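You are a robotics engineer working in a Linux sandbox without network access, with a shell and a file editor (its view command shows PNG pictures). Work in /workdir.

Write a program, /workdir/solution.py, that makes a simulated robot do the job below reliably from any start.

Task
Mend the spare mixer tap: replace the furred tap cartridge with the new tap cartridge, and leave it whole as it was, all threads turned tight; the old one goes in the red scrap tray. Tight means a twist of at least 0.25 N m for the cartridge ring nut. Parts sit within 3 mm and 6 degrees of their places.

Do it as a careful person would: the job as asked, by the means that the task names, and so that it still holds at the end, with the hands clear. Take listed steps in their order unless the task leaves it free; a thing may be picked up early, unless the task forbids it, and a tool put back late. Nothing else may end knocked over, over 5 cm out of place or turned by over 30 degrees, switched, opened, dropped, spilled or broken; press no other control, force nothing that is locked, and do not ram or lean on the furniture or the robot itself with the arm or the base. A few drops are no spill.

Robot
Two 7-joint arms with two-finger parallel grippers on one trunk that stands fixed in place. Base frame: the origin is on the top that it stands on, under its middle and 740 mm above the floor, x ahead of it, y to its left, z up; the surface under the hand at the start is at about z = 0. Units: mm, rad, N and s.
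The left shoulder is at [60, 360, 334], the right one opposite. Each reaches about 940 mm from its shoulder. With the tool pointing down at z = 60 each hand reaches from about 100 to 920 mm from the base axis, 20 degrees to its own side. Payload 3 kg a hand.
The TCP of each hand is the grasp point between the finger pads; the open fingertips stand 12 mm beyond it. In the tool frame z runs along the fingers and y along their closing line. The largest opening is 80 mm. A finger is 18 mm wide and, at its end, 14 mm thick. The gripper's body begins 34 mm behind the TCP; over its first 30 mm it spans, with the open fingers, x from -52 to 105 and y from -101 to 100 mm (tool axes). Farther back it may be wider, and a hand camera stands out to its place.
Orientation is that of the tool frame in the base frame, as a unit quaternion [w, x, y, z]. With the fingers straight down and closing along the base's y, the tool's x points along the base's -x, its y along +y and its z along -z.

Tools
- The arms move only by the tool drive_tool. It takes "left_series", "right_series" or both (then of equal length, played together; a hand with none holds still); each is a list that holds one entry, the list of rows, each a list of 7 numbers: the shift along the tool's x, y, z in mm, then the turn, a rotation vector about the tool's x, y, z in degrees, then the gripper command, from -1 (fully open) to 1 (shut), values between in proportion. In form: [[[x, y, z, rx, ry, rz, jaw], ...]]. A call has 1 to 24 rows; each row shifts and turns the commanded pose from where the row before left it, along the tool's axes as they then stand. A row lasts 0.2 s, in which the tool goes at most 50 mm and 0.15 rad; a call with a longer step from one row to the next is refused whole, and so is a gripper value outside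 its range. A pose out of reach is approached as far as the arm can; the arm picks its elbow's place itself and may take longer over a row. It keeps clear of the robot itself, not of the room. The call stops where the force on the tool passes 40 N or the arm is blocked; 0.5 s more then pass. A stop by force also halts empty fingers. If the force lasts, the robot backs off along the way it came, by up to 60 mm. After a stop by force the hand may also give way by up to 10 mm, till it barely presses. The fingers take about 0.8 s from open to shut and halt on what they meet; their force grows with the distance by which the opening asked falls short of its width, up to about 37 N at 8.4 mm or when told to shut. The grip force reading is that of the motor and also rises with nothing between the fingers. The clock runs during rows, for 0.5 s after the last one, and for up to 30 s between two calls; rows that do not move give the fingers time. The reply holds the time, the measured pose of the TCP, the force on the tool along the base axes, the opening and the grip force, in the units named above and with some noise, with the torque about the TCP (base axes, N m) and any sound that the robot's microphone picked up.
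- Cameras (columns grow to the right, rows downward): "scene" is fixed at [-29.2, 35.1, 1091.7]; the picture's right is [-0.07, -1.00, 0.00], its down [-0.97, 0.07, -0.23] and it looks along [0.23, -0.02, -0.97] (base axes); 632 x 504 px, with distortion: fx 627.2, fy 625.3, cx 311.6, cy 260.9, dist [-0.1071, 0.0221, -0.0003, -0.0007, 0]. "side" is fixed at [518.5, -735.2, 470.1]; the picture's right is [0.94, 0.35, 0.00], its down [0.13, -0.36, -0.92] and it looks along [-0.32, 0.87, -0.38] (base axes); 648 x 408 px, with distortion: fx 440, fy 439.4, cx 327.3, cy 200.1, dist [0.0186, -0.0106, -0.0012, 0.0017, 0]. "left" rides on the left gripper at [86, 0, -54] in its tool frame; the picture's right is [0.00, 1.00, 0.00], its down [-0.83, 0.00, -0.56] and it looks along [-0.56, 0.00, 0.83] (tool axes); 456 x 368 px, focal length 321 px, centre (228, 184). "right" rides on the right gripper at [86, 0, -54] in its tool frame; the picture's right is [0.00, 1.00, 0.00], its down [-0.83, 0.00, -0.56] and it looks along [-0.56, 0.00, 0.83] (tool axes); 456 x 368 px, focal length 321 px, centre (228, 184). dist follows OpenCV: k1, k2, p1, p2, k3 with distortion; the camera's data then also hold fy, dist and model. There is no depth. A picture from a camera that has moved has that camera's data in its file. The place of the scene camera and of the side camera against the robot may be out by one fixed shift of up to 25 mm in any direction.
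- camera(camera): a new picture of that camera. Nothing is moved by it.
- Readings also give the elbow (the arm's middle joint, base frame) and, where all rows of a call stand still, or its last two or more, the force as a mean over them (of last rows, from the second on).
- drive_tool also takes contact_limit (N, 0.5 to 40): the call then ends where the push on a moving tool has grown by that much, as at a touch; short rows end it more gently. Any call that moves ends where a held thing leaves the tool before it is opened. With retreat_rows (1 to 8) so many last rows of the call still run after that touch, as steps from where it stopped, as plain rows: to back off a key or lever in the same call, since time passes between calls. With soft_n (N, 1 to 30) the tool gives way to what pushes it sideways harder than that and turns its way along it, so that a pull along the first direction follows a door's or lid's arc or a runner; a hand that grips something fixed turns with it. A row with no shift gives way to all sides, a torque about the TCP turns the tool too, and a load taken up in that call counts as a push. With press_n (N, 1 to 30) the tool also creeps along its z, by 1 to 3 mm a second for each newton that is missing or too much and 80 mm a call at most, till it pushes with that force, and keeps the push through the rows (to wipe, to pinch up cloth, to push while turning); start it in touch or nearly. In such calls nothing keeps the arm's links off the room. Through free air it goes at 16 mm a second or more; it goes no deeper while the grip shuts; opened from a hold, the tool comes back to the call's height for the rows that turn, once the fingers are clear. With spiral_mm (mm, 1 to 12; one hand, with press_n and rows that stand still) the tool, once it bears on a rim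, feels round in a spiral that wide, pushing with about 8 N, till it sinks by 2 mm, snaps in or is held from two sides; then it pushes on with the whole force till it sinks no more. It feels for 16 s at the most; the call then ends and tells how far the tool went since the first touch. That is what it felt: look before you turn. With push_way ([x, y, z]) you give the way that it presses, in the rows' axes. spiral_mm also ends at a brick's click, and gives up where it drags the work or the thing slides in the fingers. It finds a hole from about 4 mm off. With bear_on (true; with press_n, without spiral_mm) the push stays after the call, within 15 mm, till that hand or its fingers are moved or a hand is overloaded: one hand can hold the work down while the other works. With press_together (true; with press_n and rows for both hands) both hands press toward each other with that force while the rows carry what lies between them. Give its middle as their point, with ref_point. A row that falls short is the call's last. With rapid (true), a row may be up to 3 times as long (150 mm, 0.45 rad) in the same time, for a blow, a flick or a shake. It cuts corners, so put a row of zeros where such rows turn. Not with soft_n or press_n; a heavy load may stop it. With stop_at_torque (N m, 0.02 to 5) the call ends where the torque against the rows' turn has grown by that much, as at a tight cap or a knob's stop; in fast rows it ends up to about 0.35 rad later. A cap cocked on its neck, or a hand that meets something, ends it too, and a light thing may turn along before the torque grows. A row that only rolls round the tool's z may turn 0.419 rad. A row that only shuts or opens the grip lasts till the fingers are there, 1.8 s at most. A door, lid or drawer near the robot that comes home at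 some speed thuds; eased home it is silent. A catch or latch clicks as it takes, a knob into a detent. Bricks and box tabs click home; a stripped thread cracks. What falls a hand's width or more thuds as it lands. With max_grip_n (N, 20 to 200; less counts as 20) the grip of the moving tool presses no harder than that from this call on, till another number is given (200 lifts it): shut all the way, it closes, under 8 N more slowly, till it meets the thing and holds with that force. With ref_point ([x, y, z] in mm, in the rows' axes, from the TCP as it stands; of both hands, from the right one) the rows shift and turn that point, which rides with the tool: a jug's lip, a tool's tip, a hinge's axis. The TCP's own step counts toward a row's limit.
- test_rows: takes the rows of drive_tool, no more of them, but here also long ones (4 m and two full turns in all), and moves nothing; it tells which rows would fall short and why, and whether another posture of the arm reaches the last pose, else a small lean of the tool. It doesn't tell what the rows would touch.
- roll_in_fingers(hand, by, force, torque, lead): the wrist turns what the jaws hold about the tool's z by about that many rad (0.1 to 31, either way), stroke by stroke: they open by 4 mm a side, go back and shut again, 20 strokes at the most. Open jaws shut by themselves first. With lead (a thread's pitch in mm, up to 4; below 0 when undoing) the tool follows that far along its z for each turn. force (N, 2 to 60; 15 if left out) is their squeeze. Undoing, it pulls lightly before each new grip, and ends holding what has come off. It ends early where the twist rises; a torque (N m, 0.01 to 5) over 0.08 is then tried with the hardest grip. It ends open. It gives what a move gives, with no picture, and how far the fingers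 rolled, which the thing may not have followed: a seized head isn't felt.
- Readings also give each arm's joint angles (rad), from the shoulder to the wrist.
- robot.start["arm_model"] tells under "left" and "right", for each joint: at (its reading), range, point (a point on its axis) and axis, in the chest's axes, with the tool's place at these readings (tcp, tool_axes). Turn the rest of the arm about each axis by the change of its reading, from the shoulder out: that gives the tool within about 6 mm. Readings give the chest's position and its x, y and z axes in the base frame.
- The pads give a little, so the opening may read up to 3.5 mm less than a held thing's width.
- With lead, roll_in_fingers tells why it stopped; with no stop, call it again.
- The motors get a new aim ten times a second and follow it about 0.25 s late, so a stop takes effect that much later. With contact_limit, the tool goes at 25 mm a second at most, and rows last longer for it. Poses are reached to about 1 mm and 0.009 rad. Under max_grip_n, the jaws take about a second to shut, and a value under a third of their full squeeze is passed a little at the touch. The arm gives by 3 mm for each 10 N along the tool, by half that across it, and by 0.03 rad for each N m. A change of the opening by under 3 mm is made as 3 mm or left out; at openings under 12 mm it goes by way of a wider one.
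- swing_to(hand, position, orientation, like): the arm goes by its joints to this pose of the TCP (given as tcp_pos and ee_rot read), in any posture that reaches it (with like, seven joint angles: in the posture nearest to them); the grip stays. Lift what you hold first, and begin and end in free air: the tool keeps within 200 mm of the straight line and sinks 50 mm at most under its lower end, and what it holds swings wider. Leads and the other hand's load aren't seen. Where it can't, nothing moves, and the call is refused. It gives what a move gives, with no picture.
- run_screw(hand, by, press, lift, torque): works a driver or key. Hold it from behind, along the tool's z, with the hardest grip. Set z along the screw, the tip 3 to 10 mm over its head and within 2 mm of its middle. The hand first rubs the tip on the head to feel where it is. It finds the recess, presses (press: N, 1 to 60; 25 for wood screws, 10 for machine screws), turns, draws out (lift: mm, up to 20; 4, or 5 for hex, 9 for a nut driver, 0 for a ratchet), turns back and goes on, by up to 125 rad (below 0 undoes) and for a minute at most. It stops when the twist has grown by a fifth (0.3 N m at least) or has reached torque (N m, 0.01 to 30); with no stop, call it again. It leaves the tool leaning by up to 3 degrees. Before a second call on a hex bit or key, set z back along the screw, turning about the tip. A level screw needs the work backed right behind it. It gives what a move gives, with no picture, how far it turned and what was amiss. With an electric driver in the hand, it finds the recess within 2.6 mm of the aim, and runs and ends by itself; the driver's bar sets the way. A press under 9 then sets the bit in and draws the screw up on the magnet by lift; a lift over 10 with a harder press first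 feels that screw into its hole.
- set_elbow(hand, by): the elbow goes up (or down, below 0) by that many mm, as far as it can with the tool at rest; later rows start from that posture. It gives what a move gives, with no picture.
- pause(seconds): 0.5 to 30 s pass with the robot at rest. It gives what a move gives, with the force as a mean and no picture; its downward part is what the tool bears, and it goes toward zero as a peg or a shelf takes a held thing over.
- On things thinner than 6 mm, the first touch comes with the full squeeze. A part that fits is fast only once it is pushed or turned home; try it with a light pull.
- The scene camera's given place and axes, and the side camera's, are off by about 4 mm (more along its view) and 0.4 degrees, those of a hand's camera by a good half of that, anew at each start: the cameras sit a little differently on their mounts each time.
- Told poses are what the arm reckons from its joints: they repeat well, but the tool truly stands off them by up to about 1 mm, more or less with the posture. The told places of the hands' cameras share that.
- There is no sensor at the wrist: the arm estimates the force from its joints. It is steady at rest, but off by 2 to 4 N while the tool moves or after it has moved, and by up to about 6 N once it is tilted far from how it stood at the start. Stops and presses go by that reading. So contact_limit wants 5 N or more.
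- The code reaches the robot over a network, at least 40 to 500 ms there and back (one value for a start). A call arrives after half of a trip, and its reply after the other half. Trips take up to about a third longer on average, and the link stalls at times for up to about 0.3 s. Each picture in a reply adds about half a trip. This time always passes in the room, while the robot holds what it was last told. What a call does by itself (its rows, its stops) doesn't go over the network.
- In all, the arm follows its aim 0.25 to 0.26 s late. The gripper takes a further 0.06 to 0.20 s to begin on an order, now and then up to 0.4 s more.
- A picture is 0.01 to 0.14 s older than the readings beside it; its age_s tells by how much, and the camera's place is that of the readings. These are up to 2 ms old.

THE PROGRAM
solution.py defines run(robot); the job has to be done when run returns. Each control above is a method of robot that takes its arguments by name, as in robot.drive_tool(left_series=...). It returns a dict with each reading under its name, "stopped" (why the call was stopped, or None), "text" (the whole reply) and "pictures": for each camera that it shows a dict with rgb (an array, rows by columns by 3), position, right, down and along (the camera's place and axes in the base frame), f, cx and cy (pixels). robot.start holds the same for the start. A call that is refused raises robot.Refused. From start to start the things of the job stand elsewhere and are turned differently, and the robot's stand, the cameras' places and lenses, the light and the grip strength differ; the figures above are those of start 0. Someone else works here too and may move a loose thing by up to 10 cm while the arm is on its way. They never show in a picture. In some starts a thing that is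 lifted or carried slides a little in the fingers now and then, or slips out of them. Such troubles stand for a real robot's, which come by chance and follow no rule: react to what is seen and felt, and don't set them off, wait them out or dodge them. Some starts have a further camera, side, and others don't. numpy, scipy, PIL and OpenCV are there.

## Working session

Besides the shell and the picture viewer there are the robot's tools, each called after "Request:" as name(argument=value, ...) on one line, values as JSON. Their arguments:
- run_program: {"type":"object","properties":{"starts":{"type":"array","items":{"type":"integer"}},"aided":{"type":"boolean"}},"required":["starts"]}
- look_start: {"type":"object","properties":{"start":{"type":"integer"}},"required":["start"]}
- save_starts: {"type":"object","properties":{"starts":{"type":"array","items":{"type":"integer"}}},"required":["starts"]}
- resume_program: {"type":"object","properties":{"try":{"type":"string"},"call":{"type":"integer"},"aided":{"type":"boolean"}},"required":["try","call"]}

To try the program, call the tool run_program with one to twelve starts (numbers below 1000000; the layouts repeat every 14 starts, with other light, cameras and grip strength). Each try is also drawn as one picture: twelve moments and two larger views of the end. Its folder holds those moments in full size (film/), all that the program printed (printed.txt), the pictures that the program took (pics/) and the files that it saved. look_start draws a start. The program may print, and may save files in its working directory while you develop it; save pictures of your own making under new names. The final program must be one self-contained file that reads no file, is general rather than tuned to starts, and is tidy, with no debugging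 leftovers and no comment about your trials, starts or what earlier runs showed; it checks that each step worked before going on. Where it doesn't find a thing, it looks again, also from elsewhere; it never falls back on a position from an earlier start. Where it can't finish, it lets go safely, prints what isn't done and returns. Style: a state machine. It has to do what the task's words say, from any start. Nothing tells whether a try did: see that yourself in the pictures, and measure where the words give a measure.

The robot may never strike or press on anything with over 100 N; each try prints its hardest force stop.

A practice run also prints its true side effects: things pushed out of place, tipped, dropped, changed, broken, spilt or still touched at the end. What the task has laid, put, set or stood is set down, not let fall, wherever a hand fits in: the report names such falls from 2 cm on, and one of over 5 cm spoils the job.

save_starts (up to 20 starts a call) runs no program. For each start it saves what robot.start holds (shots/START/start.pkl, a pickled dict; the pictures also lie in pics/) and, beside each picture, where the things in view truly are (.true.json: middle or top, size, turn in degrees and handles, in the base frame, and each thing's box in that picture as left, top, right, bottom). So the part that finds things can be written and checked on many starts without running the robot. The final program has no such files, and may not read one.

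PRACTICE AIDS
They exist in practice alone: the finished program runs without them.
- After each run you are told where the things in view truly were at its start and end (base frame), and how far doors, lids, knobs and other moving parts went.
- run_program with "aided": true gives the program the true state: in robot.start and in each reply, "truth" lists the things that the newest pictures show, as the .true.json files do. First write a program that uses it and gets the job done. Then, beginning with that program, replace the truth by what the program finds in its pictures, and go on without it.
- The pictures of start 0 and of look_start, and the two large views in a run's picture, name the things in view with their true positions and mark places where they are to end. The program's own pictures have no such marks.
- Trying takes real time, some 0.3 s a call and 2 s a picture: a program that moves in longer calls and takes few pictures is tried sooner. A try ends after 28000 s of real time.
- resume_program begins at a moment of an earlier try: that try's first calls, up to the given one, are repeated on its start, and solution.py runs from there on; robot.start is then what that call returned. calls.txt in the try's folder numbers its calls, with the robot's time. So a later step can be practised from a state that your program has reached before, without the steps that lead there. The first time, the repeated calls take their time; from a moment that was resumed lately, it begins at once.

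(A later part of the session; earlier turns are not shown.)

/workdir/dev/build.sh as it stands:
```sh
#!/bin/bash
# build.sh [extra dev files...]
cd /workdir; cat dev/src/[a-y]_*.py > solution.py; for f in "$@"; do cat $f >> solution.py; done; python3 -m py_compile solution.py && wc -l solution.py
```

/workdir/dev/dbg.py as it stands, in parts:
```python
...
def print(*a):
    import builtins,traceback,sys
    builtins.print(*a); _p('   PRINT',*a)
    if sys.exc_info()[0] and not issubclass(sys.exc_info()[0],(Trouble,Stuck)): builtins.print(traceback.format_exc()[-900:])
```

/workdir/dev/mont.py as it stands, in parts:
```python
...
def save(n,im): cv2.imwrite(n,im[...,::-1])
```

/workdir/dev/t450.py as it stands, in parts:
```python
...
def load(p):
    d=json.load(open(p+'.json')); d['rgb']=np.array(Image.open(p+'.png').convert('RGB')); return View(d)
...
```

View /workdir/runs/138_start203/film.png

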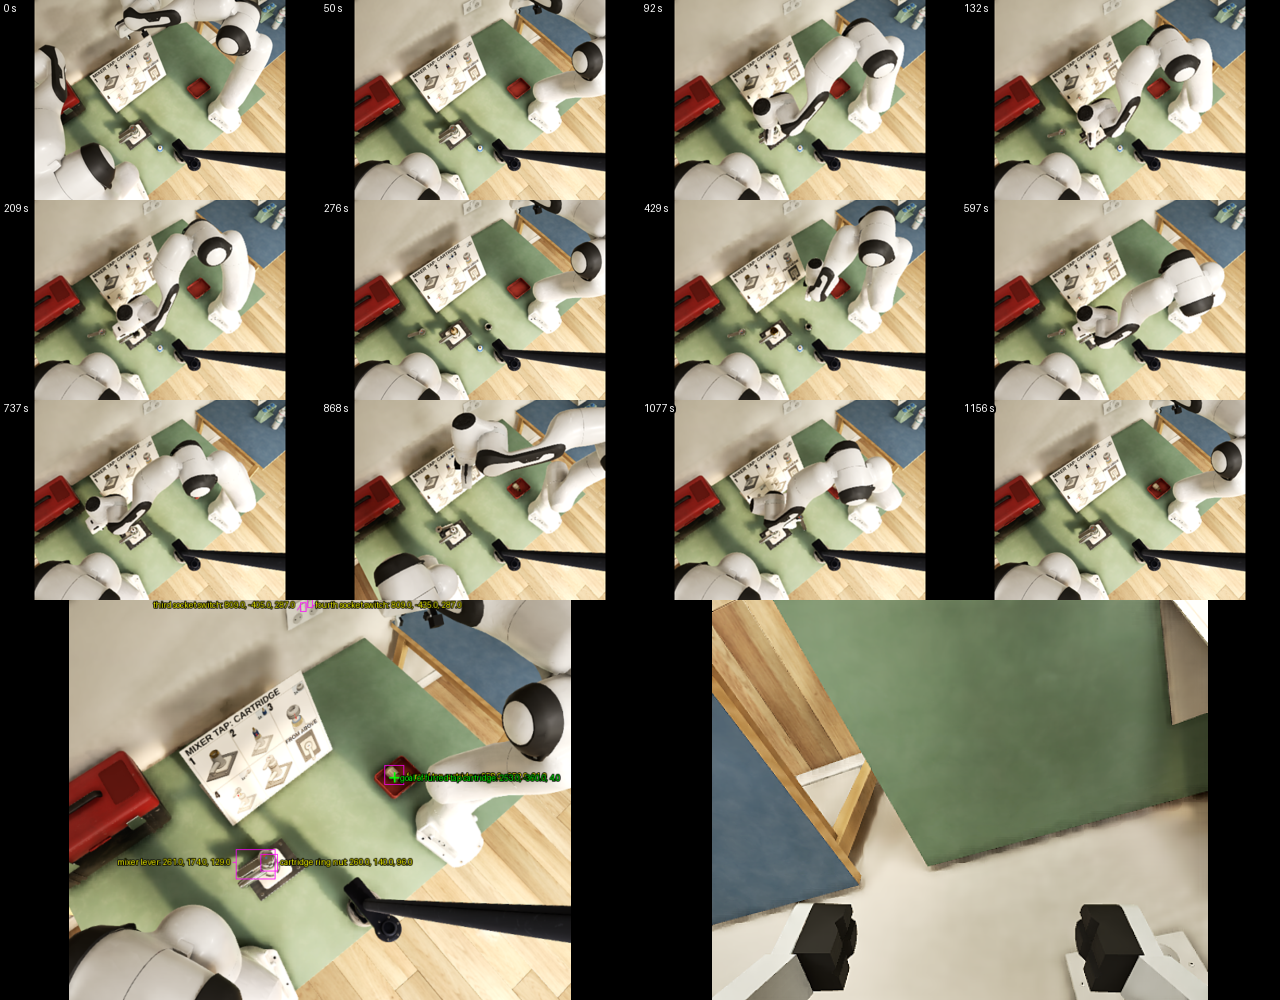

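```bash
cd /workdir; sed -n '/^442 t769/,/^498 t899/p' runs/138_start203/dbg.txt | cut -c1-210; cat > dev/t203.py <<'E'
import sys; sys.path.insert(0,'dev')
import pickle,cv2,numpy as np
f=open('runs/138_start203/log.pkl','rb'); ims=[]
while True:
    try: r=pickle.load(f)
    except EOFError: break
    if r['n'] in (446,450,464,466,477,498):
        im=cv2.imdecode(r['pic']['rgb'],1); cv2.putText(im,str(r['n']),(5,20),0,0.7,(0,255,255),2); ims.append(im)
cv2.imwrite('/tmp/m203b.png',np.vstack([np.hstack(ims[:3]),np.hstack(ims[3:])]))
E
python3 dev/t203.py
```

```text
442 t769 SEARCH lever right
  443 drive r t771 [354.3 221.1 200.2] -152.8 -0.3 F[ 0.4 -1.7  0.8] Mz-0.01 o80.0 g0 q3 0.2  
  445 drive r t772 [389.7 222.  183.6] 179.8 -14.6 F[-0.2 -1.1  0. ] Mz0.31 o80.0 g0 q3 -0.0  
  446 pic right ['look_at', 'search'] 
    446 see_on_tap  none share 0.00
    446 guesses  [([343.0, 202.0, 27.0], 177), ([343.0, 202.0, 27.0], 177), ([470.0, 142.0, 21.0], 90)] share 0.00
  447 drive r t779 [389.9 221.7 183.3] 179.9 -14.6 F[-0.2 -0.9 -0.1] Mz0.29 o80.0 g0 q3 -0.0  
  449 drive r t783 [343.3 222.7 105.9] 90.2 -29.9 F[-0.7 -0.2  1.5] Mz0.0 o80.0 g0 q3 -0.2  
  450 pic right ['look_at', 'confirm'] 
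    450 confirm  lever [341.  201.5   0. ] h-114 t0 share 0.27
450 t783 FETCH lever right
  452 drive r t796 [343.2 221.7 251.2] 90.1 -29.7 F[2.3 1.3 1.2] Mz-0.11 o80.0 g0 q3 -0.2  
  453 drive r t799 [330.8 -39.1 249.4] 50.1 0.2 F[1.2 2.1 1. ] Mz0.17 o80.0 g0 q3 -0.3  
  454 drive r t801 [331.  -39.8 430.5] 50.1 0.3 F[ 1.8 -1.3  1.2] Mz-0.03 o80.0 g0 q3 -0.3  
  455 drive r t802 [330.3 -37.5 429. ] 50.2 -0.3 F[ 2.6 -1.1  1.3] Mz0.03 o80.0 g0 q3 -0.3  
  456 drive r t803 [329.5 -38.5 430.1] 49.7 0.2 F[ 1.7 -1.4  1.5] Mz0.02 o80.0 g0 q3 -0.3  
  457 swing r t805 [329.4 -38.3 429.5] 50.2 0.3 F[ 0.2 -0.1  1.3] Mz0.12 o80.0 g0 q3 0.0  
  458 swing l t808 [116.7 798.8 430. ] 82.6 0.2 F[ 0.9 -1.3 -0.1] Mz0.04 o80.0 g0 q3 -0.0  
  459 swing l t809 [350.2 663.9 429.8] 46.0 0.0 F[-0.2 -0.2  0. ] Mz0.08 o80.0 g0 q3 0.0  
  460 swing l t811 [473.3 433.  430.5] 10.1 0.1 F[1.1 0.4 0.3] Mz-0.06 o80.0 g0 q3 0.0  
  461 drive l t813 [474.  433.1 430. ] 10.1 -0.2 F[ 0.6 -0.2  0.3] Mz-0.08 o76.0 g0 q3 0.0  
  463 drive l t816 [379.  236.5  91. ] 42.3 -35.2 F[ 1.4 -1.7  0.6] Mz-0.18 o76.0 g0 q3 0.2  
  464 pic left ['see_again', 'g'] 
    464 see_again True lever [340.4 201.6   0. ] h-114 t0 share 0.42
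  465 drive l t821 [352.5 212.2  38.8] 41.9 -35.2 F[ 0.5  1.3 -1.1] Mz0.3 o76.0 g0 q3 0.3  
  466 pic left ['see_again', 'g'] 
    466 see_again True lever [340.  203.2   0. ] h-114 t0 share 0.28
  467 drive l t823 [339.6 203.6  16.2] 42.3 -34.8 F[1.3 1.6 0.3] Mz0.09 o76.0 g0 q3 0.3  
  468 drive l t826 [340.8 204.9  17.1] 42.1 -34.8 F[-4.3 10.2  3.7] Mz-0.17 o41.8 g20 q3 0.3 stopped in row 4 (left hand): the force on the tool passed i ['stops so far: 1, the hardest at 40 N']
   PRINT fetch: the left arm was stopped: stopped in row 4 (left hand): the force on the tool passed its limit at 40 N (the readings are from after the stop); the commanded pose is now the measured one
468 t826 RECOVER lever left
  469 drive l t827 [340.7 205.1  17.1] 42.1 -34.8 F[ 1.6  0.4 -0. ] Mz-0.18 o41.8 g39 q3 0.3  ['stops so far: 1, the hardest at 40 N']
  470 drive l t828 [340.7 205.1  17. ] 42.1 -34.8 F[ 1.2  0.4 -0.1] Mz-0.13 o57.8 g0 q3 0.3  ['stops so far: 1, the hardest at 40 N']
  471 drive l t830 [353.9 216.7  42.1] 42.2 -34.8 F[ 0.9 -1.8 -0.9] Mz-0.23 o57.8 g0 q3 0.3  ['stops so far: 1, the hardest at 40 N']
  472 drive l t832 [353.5 216.5  81.8] 42.1 -34.8 F[ 1.2 -1.9 -1.1] Mz-0.22 o57.8 g0 q3 0.2  ['stops so far: 1, the hardest at 40 N']
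472 t832 FETCH lever left
  473 drive l t834 [353.5 216.4  81.7] 42.1 -34.8 F[ 1.2 -1.9 -1.1] Mz-0.23 o75.8 g0 q3 0.2  ['stops so far: 1, the hardest at 40 N']
  475 drive l t835 [379.  238.8  92.8] 42.1 -34.8 F[-0.5 -1.9 -1.5] Mz0.1 o75.8 g0 q3 0.2  ['stops so far: 1, the hardest at 40 N']
  476 drive l t836 [378.2 237.7  90.7] 42.6 -34.8 F[-0.2 -1.3 -0.5] Mz-0.03 o75.8 g0 q3 0.2  ['stops so far: 1, the hardest at 40 N']
  477 pic left ['see_again', 'g'] 
    477 see_again False lever [340.  203.2   0. ] h-114 t0 share 0.19
  478 drive l t838 [378.2 237.8  90.7] 42.6 -34.8 F[-0.2 -1.2 -0.5] Mz-0.03 o75.8 g0 q3 0.2  ['stops so far: 1, the hardest at 40 N']
   PRINT Looking for the lever.
478 t838 SEARCH lever left
  480 drive l t841 [454.1 502.5 430.3] 20.2 -0.6 F[ 0.2 -0.1  0.2] Mz-0.01 o75.8 g0 q3 -0.1  ['stops so far: 1, the hardest at 40 N']
  481 drive l t842 [455.8 503.6 429.9] 20.2 0.2 F[-0.4 -0.2  0.1] Mz0.06 o75.8 g0 q3 -0.1  ['stops so far: 1, the hardest at 40 N']
  482 drive l t843 [454.3 503.2 430.1] 20.2 0.2 F[ 0.3 -0.6 -0.1] Mz-0.03 o75.8 g0 q3 -0.1  ['stops so far: 1, the hardest at 40 N']
  483 swing l t844 [454.4 503.2 430. ] 20.3 0.2 F[ 0.5 -0.1  0.4] Mz0.13 o75.8 g0 q3 -0.0  ['stops so far: 1, the hardest at 40 N']
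  484 drive l t855 [306.5 699.8 430. ] 53.7 0.1 F[ 0.2 -2.1 -0.5] Mz0.0 o75.8 g0 q3 -0.3  ['stops so far: 1, the hardest at 40 N']
  485 swing l t856 [306.6 699.6 429.5] 53.7 0.1 F[ 1.4 -0.6 -0.2] Mz0.13 o75.8 g0 q3 -0.0  ['stops so far: 1, the hardest at 40 N']
  486 drive l t868 [ 74.6 811.7 430.6] 87.9 0.0 F[ 2.1 -1.4  0.2] Mz0.13 o75.8 g0 q3 -0.3  ['stops so far: 1, the hardest at 40 N']
  487 swing l t869 [ 75.  811.3 430.1] 87.9 0.0 F[ 0.8 -0.5 -0.1] Mz0.0 o75.8 g0 q3 -0.0  ['stops so far: 1, the hardest at 40 N']
  488 drive l t881 [-201.1  775.   430.3] 122.1 0.0 F[ 1.  -0.9 -0.9] Mz-0.07 o75.8 g0 q3 -0.3  ['stops so far: 1, the hardest at 40 N']
  489 swing l t883 [-201.   775.1  430.1] 122.0 -0.1 F[ 1.5 -0.5 -0.3] Mz-0.05 o75.8 g0 q3 -0.1  ['stops so far: 1, the hardest at 40 N']
  490 drive r t884 [329.4 -38.4 429.7] 50.2 0.3 F[-0.1 -0.   2. ] Mz0.05 o80.0 g0 q3 0.0  ['stops so far: 1, the hardest at 40 N']
  492 drive r t887 [341.5 212.  186.4] 75.3 -29.7 F[0.4 0.4 2. ] Mz0.03 o80.0 g0 q3 0.1  ['stops so far: 1, the hardest at 40 N']
  493 pic right ['look_at', 'search'] 
    493 see_on_tap  none share 0.11
    493 guesses  [([341.0, 204.0, -0.0], 0)] share 0.11
  494 drive r t893 [341.4 211.7 186.4] 75.3 -29.7 F[0.3 0.2 1.9] Mz0.01 o80.0 g0 q3 0.1  ['stops so far: 1, the hardest at 40 N']
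  496 drive r t898 [362.5 210.1 105.6] -164.8 -0.3 F[ 0.6 -0.6  1.6] Mz-0.04 o80.0 g0 q3 0.5  ['stops so far: 1, the hardest at 40 N']
  497 set_e r t899 [362.9 210.3 105.6] -164.8 -0.1 F[ 1.  -1.3  0.5] Mz0.11 o80.0 g0 q3 0.3  ['stops so far: 1, the hardest at 40 N']
  498 pic right ['look_at', 'confirm'] 
    498 confirm  lever [339.2 202.7  27.4] h73 t177 share 0.27
498 t899 FETCH lever right
```

View /tmp/m203b.png

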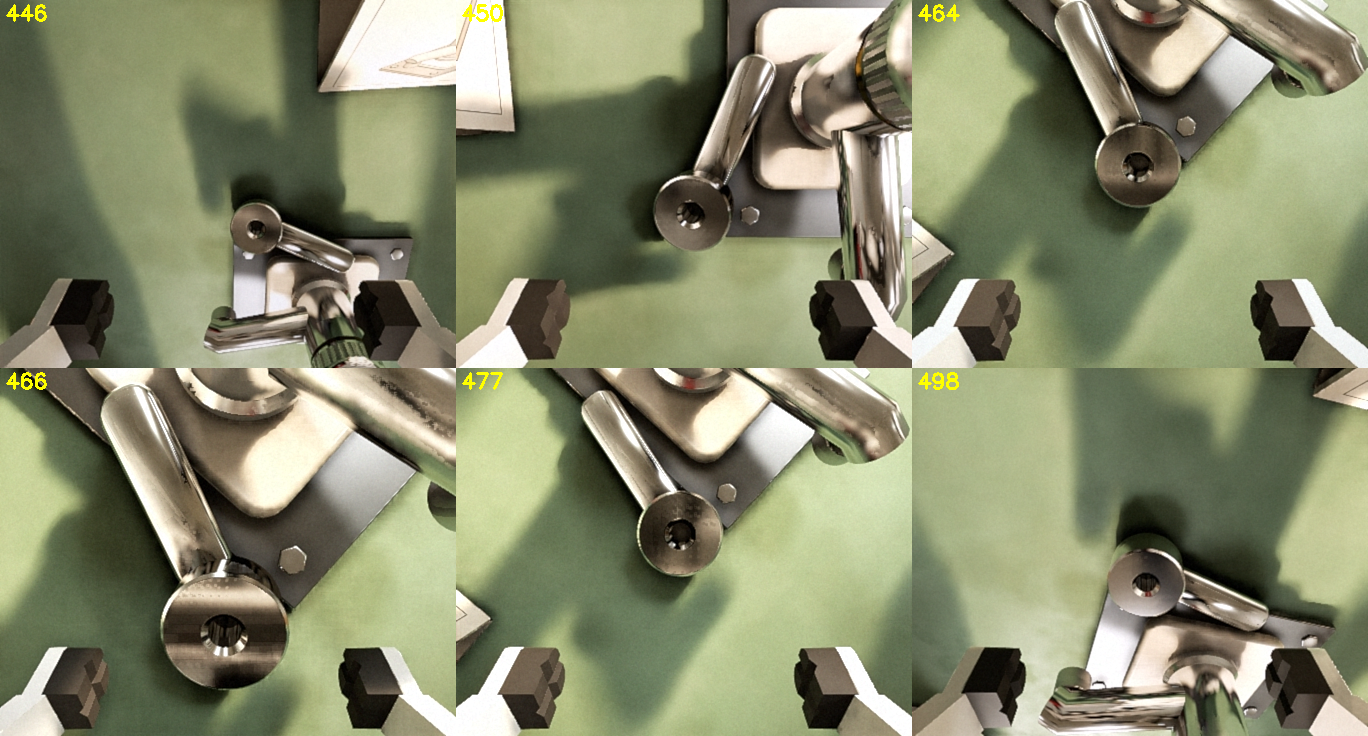

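```bash
cd /workdir; dev/build.sh; cp solution.py dev/final_139.py; rm -rf dev/src_v139; cp -r dev/src dev/src_v139; grep -c -E "pickle|open\(|truth" solution.py; awk 'length>120' solution.py | wc -l; ls runs | grep -E "start(46[4-9]|4[7-9][0-9])$"
```

```text
2061 solution.py
0
0
```

Request:
run_program(starts=[464,465,466,467,468,469,470,471,472,473,474,475])

```text
start 464: the program ran to its end; ended at 702 s after 432 calls; force stops 0; side effects: none; picture: runs/139_start464/film.png
truly, at the start (base frame, mm): new tap cartridge middle [336.0, 303.0, 34.0], turned -82.0 degrees; cartridge ring nut middle [210.0, 290.0, 96.0], turned 180.0 degrees; mixer lever middle [210.0, 324.0, 129.0], turned 180.0 degrees; scrap dish top [205.0, -210.0, 4.0], turned -90.0 degrees; leaflet middle [547.0, 103.0, 133.0], turned -82.0 degrees; hobby tool box lid middle [634.0, 640.0, 167.0], turned to -0.0 degrees (shut 0.0, open 105.0); third socket switch middle [758.0, -255.0, 287.0], turned to -7.0 degrees (shut -7.0, open 7.0); fourth socket switch middle [758.0, -285.0, 287.0], turned to 7.0 degrees (shut -7.0, open 7.0); hobby tool box middle [635.0, 640.0, 62.0], turned -90.0 degrees
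truly, at the end (base frame, mm): new tap cartridge middle [210.0, 290.0, 95.0], turned -169.0 degrees; cartridge ring nut middle [210.0, 290.0, 96.0], turned -136.0 degrees; mixer lever middle [209.0, 324.0, 129.0], turned -178.0 degrees; furred tap cartridge middle [198.0, -228.0, 38.0], turned 72.0 degrees; scrap dish top [205.0, -210.0, 4.0], turned -90.0 degrees; fourth socket switch middle [758.0, -285.0, 287.0], turned to 7.0 degrees (shut -7.0, open 7.0); third socket switch middle [758.0, -255.0, 287.0], turned to -7.0 degrees (shut -7.0, open 7.0)
truly, parts that move: hobby tool box lid turns from 0 (shut) to 105 (open) degrees: -0 at the start, -0 to -0 on the way, -0 at the end; third socket switch turns from -7 (shut) to 7 (open) degrees: -7 at the start, -7 to -7 on the way, -7 at the end; fourth socket switch turns from -7 (shut) to 7 (open) degrees: 7 at the start, 7 to 7 on the way, 7 at the end
The tap has its new cartridge, and the old one is in the scrap tray.

start 465: the program ran to its end; ended at 769 s after 424 calls; force stops 0; side effects: none; picture: runs/139_start465/film.png
truly, at the start (base frame, mm): new tap cartridge middle [148.0, 132.0, 34.0], turned -26.0 degrees; cartridge ring nut middle [210.0, 290.0, 96.0], turned 180.0 degrees; mixer lever middle [210.0, 324.0, 129.0], turned 180.0 degrees; scrap dish top [205.0, -210.0, 4.0], turned -90.0 degrees; hobby tool box lid middle [634.0, 640.0, 167.0], turned to -0.0 degrees (shut 0.0, open 105.0); leaflet middle [515.0, 194.0, 133.0], turned -78.0 degrees; hobby tool box middle [635.0, 640.0, 62.0], turned -90.0 degrees; third socket switch middle [758.0, -255.0, 287.0], turned to -7.0 degrees (shut -7.0, open 7.0)
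truly, at the end (base frame, mm): new tap cartridge middle [210.0, 290.0, 95.0], turned 22.0 degrees; cartridge ring nut middle [210.0, 290.0, 96.0], turned -133.0 degrees; mixer lever middle [210.0, 324.0, 129.0], turned -179.0 degrees; furred tap cartridge middle [196.0, -222.0, 38.0], turned 49.0 degrees; scrap dish top [205.0, -210.0, 4.0], turned -90.0 degrees; fourth socket switch middle [758.0, -285.0, 287.0], turned to 7.0 degrees (shut -7.0, open 7.0); third socket switch middle [758.0, -255.0, 287.0], turned to -7.0 degrees (shut -7.0, open 7.0)
truly, parts that move: hobby tool box lid turns from 0 (shut) to 105 (open) degrees: -0 at the start, -0 to -0 on the way, -0 at the end; third socket switch turns from -7 (shut) to 7 (open) degrees: -7 at the start, -7 to -7 on the way, -7 at the end; fourth socket switch turns from -7 (shut) to 7 (open) degrees: 7 at the start, 7 to 7 on the way, 7 at the end
The tap has its new cartridge, and the old one is in the scrap tray.

start 466: the program ran to its end; ended at 639 s after 428 calls; force stops 0; side effects: none; picture: runs/139_start466/film.png
truly, at the start (base frame, mm): new tap cartridge middle [216.0, 175.0, 34.0], turned -125.0 degrees; cartridge ring nut middle [210.0, 290.0, 96.0], turned 180.0 degrees; mixer lever middle [210.0, 324.0, 129.0], turned 180.0 degrees; scrap dish top [205.0, -210.0, 4.0], turned -90.0 degrees; hobby tool box lid middle [634.0, 640.0, 167.0], turned to -0.0 degrees (shut 0.0, open 105.0); leaflet middle [576.0, 159.0, 133.0], turned -79.0 degrees; hobby tool box middle [635.0, 640.0, 62.0], turned -90.0 degrees
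truly, at the end (base frame, mm): new tap cartridge middle [210.0, 290.0, 95.0], turned -82.0 degrees; cartridge ring nut middle [210.0, 290.0, 96.0], turned -128.0 degrees; mixer lever middle [210.0, 324.0, 129.0], turned -180.0 degrees; furred tap cartridge middle [191.0, -224.0, 38.0], turned 128.0 degrees; scrap dish top [205.0, -210.0, 4.0], turned -90.0 degrees; fourth socket switch middle [758.0, -285.0, 287.0], turned to 7.0 degrees (shut -7.0, open 7.0); third socket switch middle [758.0, -255.0, 287.0], turned to -7.0 degrees (shut -7.0, open 7.0)
truly, parts that move: hobby tool box lid turns from 0 (shut) to 105 (open) degrees: -0 at the start, -0 to -0 on the way, -0 at the end; fourth socket switch turns from -7 (shut) to 7 (open) degrees: 7 at the start, 7 to 7 on the way, 7 at the end; third socket switch turns from -7 (shut) to 7 (open) degrees: -7 at the start, -7 to -7 on the way, -7 at the end
The tap has its new cartridge, and the old one is in the scrap tray.

start 467: the program ran to its end; ended at 643 s after 348 calls; force stops 0; side effects: none; picture: runs/139_start467/film.png
truly, at the start (base frame, mm): new tap cartridge middle [128.0, 31.0, 34.0], turned 96.0 degrees; cartridge ring nut middle [260.0, 240.0, 96.0], turned 180.0 degrees; mixer lever middle [260.0, 274.0, 129.0], turned 180.0 degrees; scrap dish top [255.0, -260.0, 4.0], turned -90.0 degrees; leaflet middle [632.0, 127.0, 133.0], turned -105.0 degrees; hobby tool box lid middle [684.0, 590.0, 167.0], turned to -0.0 degrees (shut 0.0, open 105.0); hobby tool box middle [685.0, 590.0, 62.0], turned -90.0 degrees
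truly, at the end (base frame, mm): new tap cartridge middle [260.0, 241.0, 95.0], turned -24.0 degrees; cartridge ring nut middle [260.0, 240.0, 97.0], turned -74.0 degrees; mixer lever middle [260.0, 274.0, 129.0], turned 180.0 degrees; furred tap cartridge middle [243.0, -267.0, 38.0], turned 142.0 degrees; scrap dish top [255.0, -260.0, 4.0], turned -90.0 degrees; fourth socket switch middle [808.0, -335.0, 287.0], turned to 7.0 degrees (shut -7.0, open 7.0); third socket switch middle [808.0, -305.0, 287.0], turned to -7.0 degrees (shut -7.0, open 7.0)
truly, parts that move: hobby tool box lid turns from 0 (shut) to 105 (open) degrees: -0 at the start, -0 to -0 on the way, -0 at the end; fourth socket switch turns from -7 (shut) to 7 (open) degrees: 7 at the start, 7 to 7 on the way, 7 at the end; third socket switch turns from -7 (shut) to 7 (open) degrees: -7 at the start, -7 to -7 on the way, -7 at the end
The tap has its new cartridge, and the old one is in the scrap tray.

start 468: the program ran to its end; ended at 630 s after 354 calls; force stops 0; side effects: none; picture: runs/139_start468/film.png
truly, at the start (base frame, mm): new tap cartridge middle [193.0, -54.0, 34.0], turned -52.0 degrees; cartridge ring nut middle [260.0, 140.0, 96.0], turned -180.0 degrees; mixer lever middle [260.0, 174.0, 129.0], turned -180.0 degrees; scrap dish top [255.0, -360.0, 4.0], turned -90.0 degrees; hobby tool box lid middle [684.0, 490.0, 167.0], turned to -0.0 degrees (shut 0.0, open 105.0); leaflet middle [564.0, 37.0, 133.0], turned -98.0 degrees; third socket switch middle [809.0, -405.0, 287.0], turned to -7.0 degrees (shut -7.0, open 7.0); fourth socket switch middle [809.0, -435.0, 287.0], turned to 7.0 degrees (shut -7.0, open 7.0)
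truly, at the end (base frame, mm): new tap cartridge middle [260.0, 140.0, 95.0], turned -6.0 degrees; cartridge ring nut middle [260.0, 140.0, 96.0], turned 48.0 degrees; mixer lever middle [260.0, 174.0, 129.0], turned -180.0 degrees; furred tap cartridge middle [231.0, -352.0, 38.0], turned 98.0 degrees; scrap dish top [255.0, -360.0, 4.0], turned -90.0 degrees; fourth socket switch middle [809.0, -435.0, 287.0], turned to 7.0 degrees (shut -7.0, open 7.0); third socket switch middle [809.0, -405.0, 287.0], turned to -7.0 degrees (shut -7.0, open 7.0)
truly, parts that move: hobby tool box lid turns from 0 (shut) to 105 (open) degrees: -0 at the start, -0 to -0 on the way, -0 at the end; third socket switch turns from -7 (shut) to 7 (open) degrees: -7 at the start, -7 to -7 on the way, -7 at the end; fourth socket switch turns from -7 (shut) to 7 (open) degrees: 7 at the start, 7 to 7 on the way, 7 at the end
The tap has its new cartridge, and the old one is in the scrap tray.

start 469: the program ran to its end; ended at 79 s after 27 calls; force stops 0; side effects: none; picture: runs/139_start469/film.png
truly, at the start (base frame, mm): new tap cartridge middle [103.0, 79.0, 34.0], turned 28.0 degrees; cartridge ring nut middle [260.0, 140.0, 96.0], turned 180.0 degrees; mixer lever middle [260.0, 174.0, 129.0], turned 180.0 degrees; scrap dish top [255.0, -360.0, 4.0], turned -90.0 degrees; leaflet middle [553.0, -48.0, 133.0], turned -87.0 degrees; hobby tool box lid middle [684.0, 490.0, 167.0], turned to -0.0 degrees (shut 0.0, open 105.0); third socket switch middle [808.0, -405.0, 287.0], turned to -7.0 degrees (shut -7.0, open 7.0); hobby tool box middle [685.0, 490.0, 62.0], turned -90.0 degrees; fourth socket switch middle [808.0, -435.0, 287.0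], turned to 7.0 degrees (shut -7.0, open 7.0)
truly, at the end (base frame, mm): new tap cartridge middle [103.0, 79.0, 34.0], turned 28.0 degrees; cartridge ring nut middle [260.0, 140.0, 96.0], turned 180.0 degrees; mixer lever middle [260.0, 174.0, 129.0], turned 180.0 degrees; scrap dish top [255.0, -360.0, 4.0], turned -90.0 degrees; fourth socket switch middle [808.0, -435.0, 287.0], turned to 7.0 degrees (shut -7.0, open 7.0); third socket switch middle [808.0, -405.0, 287.0], turned to -7.0 degrees (shut -7.0, open 7.0)
truly, parts that move: hobby tool box lid turns from 0 (shut) to 105 (open) degrees: -0 at the start, -0 to -0 on the way, -0 at the end; third socket switch turns from -7 (shut) to 7 (open) degrees: -7 at the start, -7 to -7 on the way, -7 at the end; fourth socket switch turns from -7 (shut) to 7 (open) degrees: 7 at the start, 7 to 7 on the way, 7 at the end
Giving up: there is no room to turn the hand over the tap.
Not done: the old cartridge is not in the tray; the new cartridge is not fitted; the ring nut is not fitted; the lever is not fitted

start 470: the program ran to its end; ended at 809 s after 446 calls; force stops 0; side effects: none; picture: runs/139_start470/film.png
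truly, at the start (base frame, mm): new tap cartridge middle [138.0, 120.0, 34.0], turned 155.0 degrees; cartridge ring nut middle [260.0, 240.0, 96.0], turned 180.0 degrees; mixer lever middle [260.0, 274.0, 129.0], turned 180.0 degrees; scrap dish top [255.0, -260.0, 4.0], turned -90.0 degrees; leaflet middle [560.0, 53.0, 133.0], turned -83.0 degrees; hobby tool box lid middle [684.0, 590.0, 167.0], turned to -0.0 degrees (shut 0.0, open 105.0); hobby tool box middle [685.0, 590.0, 62.0], turned -90.0 degrees
truly, at the end (base frame, mm): new tap cartridge middle [260.0, 240.0, 95.0], turned 154.0 degrees; cartridge ring nut middle [260.0, 240.0, 96.0], turned -62.0 degrees; mixer lever middle [260.0, 274.0, 129.0], turned -180.0 degrees; furred tap cartridge middle [255.0, -262.0, 38.0], turned 150.0 degrees; scrap dish top [255.0, -260.0, 4.0], turned -90.0 degrees; fourth socket switch middle [808.0, -335.0, 287.0], turned to 7.0 degrees (shut -7.0, open 7.0); third socket switch middle [808.0, -305.0, 287.0], turned to -7.0 degrees (shut -7.0, open 7.0)
truly, parts that move: hobby tool box lid turns from 0 (shut) to 105 (open) degrees: -0 at the start, -0 to -0 on the way, -0 at the end; fourth socket switch turns from -7 (shut) to 7 (open) degrees: 7 at the start, 7 to 7 on the way, 7 at the end; third socket switch turns from -7 (shut) to 7 (open) degrees: -7 at the start, -7 to -7 on the way, -7 at the end
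scrap: the part has slipped
Looking for the old cartridge.
Looking for the old cartridge.
The tap has its new cartridge, and the old one is in the scrap tray.

start 471: the program ran to its end; ended at 618 s after 354 calls; force stops 1, the hardest at 40 N; side effects: none; picture: runs/139_start471/film.png
truly, at the start (base frame, mm): new tap cartridge middle [385.0, 228.0, 34.0], turned -133.0 degrees; cartridge ring nut middle [260.0, 140.0, 96.0], turned -180.0 degrees; mixer lever middle [260.0, 174.0, 129.0], turned -180.0 degrees; scrap dish top [185.0, -42.0, 4.0], turned -96.0 degrees; leaflet middle [619.0, 42.0, 133.0], turned -107.0 degrees; hobby tool box lid middle [684.0, 490.0, 167.0], turned to -0.0 degrees (shut 0.0, open 105.0); third socket switch middle [809.0, -405.0, 287.0], turned to -7.0 degrees (shut -7.0, open 7.0)
truly, at the end (base frame, mm): new tap cartridge middle [261.0, 140.0, 95.0], turned 120.0 degrees; cartridge ring nut middle [260.0, 140.0, 97.0], turned -63.0 degrees; mixer lever middle [261.0, 174.0, 129.0], turned 179.0 degrees; furred tap cartridge middle [187.0, -36.0, 38.0], turned 143.0 degrees; scrap dish top [185.0, -42.0, 4.0], turned -96.0 degrees; fourth socket switch middle [809.0, -435.0, 287.0], turned to 7.0 degrees (shut -7.0, open 7.0); third socket switch middle [809.0, -405.0, 287.0], turned to -7.0 degrees (shut -7.0, open 7.0)
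truly, parts that move: hobby tool box lid turns from 0 (shut) to 105 (open) degrees: -0 at the start, -0 to -0 on the way, -0 at the end; third socket switch turns from -7 (shut) to 7 (open) degrees: -7 at the start, -7 to -7 on the way, -7 at the end; fourth socket switch turns from -7 (shut) to 7 (open) degrees: 7 at the start, 7 to 7 on the way, 7 at the end
unscrew: the right arm was stopped: stopped in row 1 (right hand): the force on the tool passed its limit at 40 N (the readings are from after the stop); the commanded pose is now the measured one
The tap has its new cartridge, and the old one is in the scrap tray.

start 472: the program ran to its end; ended at 542 s after 342 calls; force stops 0; side effects: none; picture: runs/139_start472/film.png
truly, at the start (base frame, mm): new tap cartridge middle [190.0, 71.0, 34.0], turned 102.0 degrees; cartridge ring nut middle [260.0, 240.0, 96.0], turned 180.0 degrees; mixer lever middle [260.0, 274.0, 129.0], turned 180.0 degrees; scrap dish top [255.0, -260.0, 4.0], turned -90.0 degrees; leaflet middle [551.0, 40.0, 133.0], turned -93.0 degrees; hobby tool box lid middle [684.0, 590.0, 167.0], turned to -0.0 degrees (shut 0.0, open 105.0); hobby tool box middle [685.0, 590.0, 62.0], turned -90.0 degrees
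truly, at the end (base frame, mm): new tap cartridge middle [260.0, 240.0, 95.0], turned 103.0 degrees; cartridge ring nut middle [260.0, 240.0, 96.0], turned -59.0 degrees; mixer lever middle [259.0, 274.0, 129.0], turned -178.0 degrees; furred tap cartridge middle [240.0, -266.0, 38.0], turned 140.0 degrees; scrap dish top [255.0, -260.0, 4.0], turned -90.0 degrees; fourth socket switch middle [808.0, -335.0, 287.0], turned to 7.0 degrees (shut -7.0, open 7.0); third socket switch middle [808.0, -305.0, 287.0], turned to -7.0 degrees (shut -7.0, open 7.0)
truly, parts that move: hobby tool box lid turns from 0 (shut) to 105 (open) degrees: -0 at the start, -0 to -0 on the way, -0 at the end; third socket switch turns from -7 (shut) to 7 (open) degrees: -7 at the start, -7 to -7 on the way, -7 at the end; fourth socket switch turns from -7 (shut) to 7 (open) degrees: 7 at the start, 7 to 7 on the way, 7 at the end
The tap has its new cartridge, and the old one is in the scrap tray.

start 473: the program ran to its end; ended at 903 s after 505 calls; force stops 0; side effects: none; picture: runs/139_start473/film.png
truly, at the start (base frame, mm): new tap cartridge middle [280.0, 215.0, 34.0], turned -126.0 degrees; cartridge ring nut middle [354.0, 339.0, 96.0], turned 135.0 degrees; mixer lever middle [377.0, 363.0, 129.0], turned 135.0 degrees; furred tap cartridge middle [354.0, 339.0, 95.0], turned 135.0 degrees; scrap dish top [158.0, 157.0, 4.0], turned -112.0 degrees; leaflet middle [417.0, 32.0, 133.0], turned -151.0 degrees
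truly, at the end (base frame, mm): new tap cartridge middle [353.0, 339.0, 95.0], turned -81.0 degrees; cartridge ring nut middle [354.0, 339.0, 96.0], turned -124.0 degrees; mixer lever middle [377.0, 364.0, 129.0], turned 136.0 degrees; furred tap cartridge middle [152.0, 166.0, 38.0], turned 75.0 degrees; scrap dish top [158.0, 157.0, 4.0], turned -112.0 degrees; leaflet middle [417.0, 32.0, 133.0], turned -151.0 degrees
truly, parts that move: third socket switch turns from -7 (shut) to 7 (open) degrees: -7 at the start, -7 to -7 on the way, -7 at the end; fourth socket switch turns from -7 (shut) to 7 (open) degrees: 7 at the start, 7 to 7 on the way, 7 at the end; hobby tool box lid turns from 0 (shut) to 105 (open) degrees: -0 at the start, -0 to -0 on the way, -0 at the end
Looking for the lever.
mount: the part has slipped
Looking for the lever.
rescue: the part has slipped
Looking for the lever.
Looking for the lever.
The tap has its new cartridge, and the old one is in the scrap tray.

start 474: the program ran to its end; ended at 620 s after 420 calls; force stops 0; side effects: none; picture: runs/139_start474/film.png
truly, at the start (base frame, mm): new tap cartridge middle [206.0, 60.0, 34.0], turned -70.0 degrees; cartridge ring nut middle [210.0, 290.0, 96.0], turned 180.0 degrees; mixer lever middle [210.0, 324.0, 129.0], turned 180.0 degrees; scrap dish top [205.0, -210.0, 4.0], turned -90.0 degrees; leaflet middle [552.0, 187.0, 133.0], turned -91.0 degrees; hobby tool box lid middle [634.0, 640.0, 167.0], turned to -0.0 degrees (shut 0.0, open 105.0)
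truly, at the end (base frame, mm): new tap cartridge middle [211.0, 290.0, 95.0], turned -24.0 degrees; cartridge ring nut middle [210.0, 290.0, 97.0], turned -130.0 degrees; mixer lever middle [210.0, 324.0, 129.0], turned -180.0 degrees; furred tap cartridge middle [189.0, -225.0, 38.0], turned 125.0 degrees; scrap dish top [205.0, -210.0, 4.0], turned -90.0 degrees; fourth socket switch middle [758.0, -285.0, 287.0], turned to 7.0 degrees (shut -7.0, open 7.0); third socket switch middle [758.0, -255.0, 287.0], turned to -7.0 degrees (shut -7.0, open 7.0)
truly, parts that move: hobby tool box lid turns from 0 (shut) to 105 (open) degrees: -0 at the start, -0 to -0 on the way, -0 at the end; fourth socket switch turns from -7 (shut) to 7 (open) degrees: 7 at the start, 7 to 7 on the way, 7 at the end; third socket switch turns from -7 (shut) to 7 (open) degrees: -7 at the start, -7 to -7 on the way, -7 at the end
The tap has its new cartridge, and the old one is in the scrap tray.

start 475: the program ran to its end; ended at 640 s after 422 calls; force stops 0; side effects: none; picture: runs/139_start475/film.png
truly, at the start (base frame, mm): new tap cartridge middle [131.0, 57.0, 34.0], turned -92.0 degrees; cartridge ring nut middle [210.0, 240.0, 96.0], turned -180.0 degrees; mixer lever middle [210.0, 274.0, 129.0], turned -180.0 degrees; scrap dish top [205.0, -260.0, 4.0], turned -90.0 degrees; leaflet middle [552.0, 53.0, 133.0], turned -94.0 degrees; hobby tool box lid middle [634.0, 590.0, 167.0], turned to -0.0 degrees (shut 0.0, open 105.0); third socket switch middle [759.0, -305.0, 287.0], turned to -7.0 degrees (shut -7.0, open 7.0); fourth socket switch middle [759.0, -335.0, 287.0], turned to 7.0 degrees (shut -7.0, open 7.0); hobby tool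 box middle [635.0, 590.0, 62.0], turned -90.0 degrees
truly, at the end (base frame, mm): new tap cartridge middle [210.0, 240.0, 95.0], turned -92.0 degrees; cartridge ring nut middle [210.0, 240.0, 96.0], turned 103.0 degrees; mixer lever middle [209.0, 274.0, 129.0], turned -179.0 degrees; furred tap cartridge middle [190.0, -262.0, 38.0], turned 105.0 degrees; scrap dish top [205.0, -260.0, 4.0], turned -90.0 degrees; fourth socket switch middle [759.0, -335.0, 287.0], turned to 7.0 degrees (shut -7.0, open 7.0); third socket switch middle [759.0, -305.0, 287.0], turned to -7.0 degrees (shut -7.0, open 7.0)
truly, parts that move: hobby tool box lid turns from 0 (shut) to 105 (open) degrees: -0 at the start, -0 to -0 on the way, -0 at the end; third socket switch turns from -7 (shut) to 7 (open) degrees: -7 at the start, -7 to -7 on the way, -7 at the end; fourth socket switch turns from -7 (shut) to 7 (open) degrees: 7 at the start, 7 to 7 on the way, 7 at the end
mount: the part has slipped
Looking for the new cartridge.
Looking for the ring nut.
The tap has its new cartridge, and the old one is in the scrap tray.
```

```bash
cd /workdir; cat runs/139_start469/calls.txt; ls runs/139_start469/pics; python3 -c "
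from PIL import Image
import glob
fs=sorted(f for f in glob.glob('runs/139_start469/pics/*.png') if 'side' not in f)
print(fs)
ims=[Image.open(f).convert('RGB') for f in fs]
W=632;H=504
m=Image.new('RGB',(W*3,H*3))
for k,i in enumerate(ims[:9]): m.paste(i,((k%3)*W,(k//3)*H))
m.save('/tmp/m469.png')
"; dev/build.sh dev/log.py dev/dbg.py
```

```text
1 1.4 s test_rows
2 2.9 s drive_tool
3 4.0 s swing_to
4 15.9 s drive_tool
5 17.5 s swing_to
6 29.7 s drive_tool
7 31.3 s swing_to
8 44.9 s drive_tool
9 46.3 s swing_to
10 46.5 s test_rows
11 49.3 s drive_tool
12 50.7 s swing_to
13 51.0 s camera
14 52.8 s test_rows
15 53.0 s camera
16 53.4 s test_rows
17 56.2 s drive_tool
18 56.4 s camera
19 58.2 s camera
20 60.2 s test_rows
21 64.5 s drive_tool
22 66.2 s drive_tool
23 66.5 s camera
24 71.4 s test_rows
25 73.2 s drive_tool
26 77.7 s drive_tool
27 79.0 s swing_to
000_left.json
000_left.png
000_right.json
000_right.png
000_scene.json
000_scene.png
000_side.json
000_side.png
017_scene.json
017_scene.png
019_right.json
019_right.png
023_right.json
023_right.png
024_scene.json
024_scene.png
029_right.json
029_right.png
['runs/139_start469/pics/000_left.png', 'runs/139_start469/pics/000_right.png', 'runs/139_start469/pics/000_scene.png', 'runs/139_start469/pics/017_scene.png', 'runs/139_start469/pics/019_right.png', 'runs/139_start469/pics/023_right.png', 'runs/139_start469/pics/024_scene.png', 'runs/139_start469/pics/029_right.png']
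2150 solution.py
```

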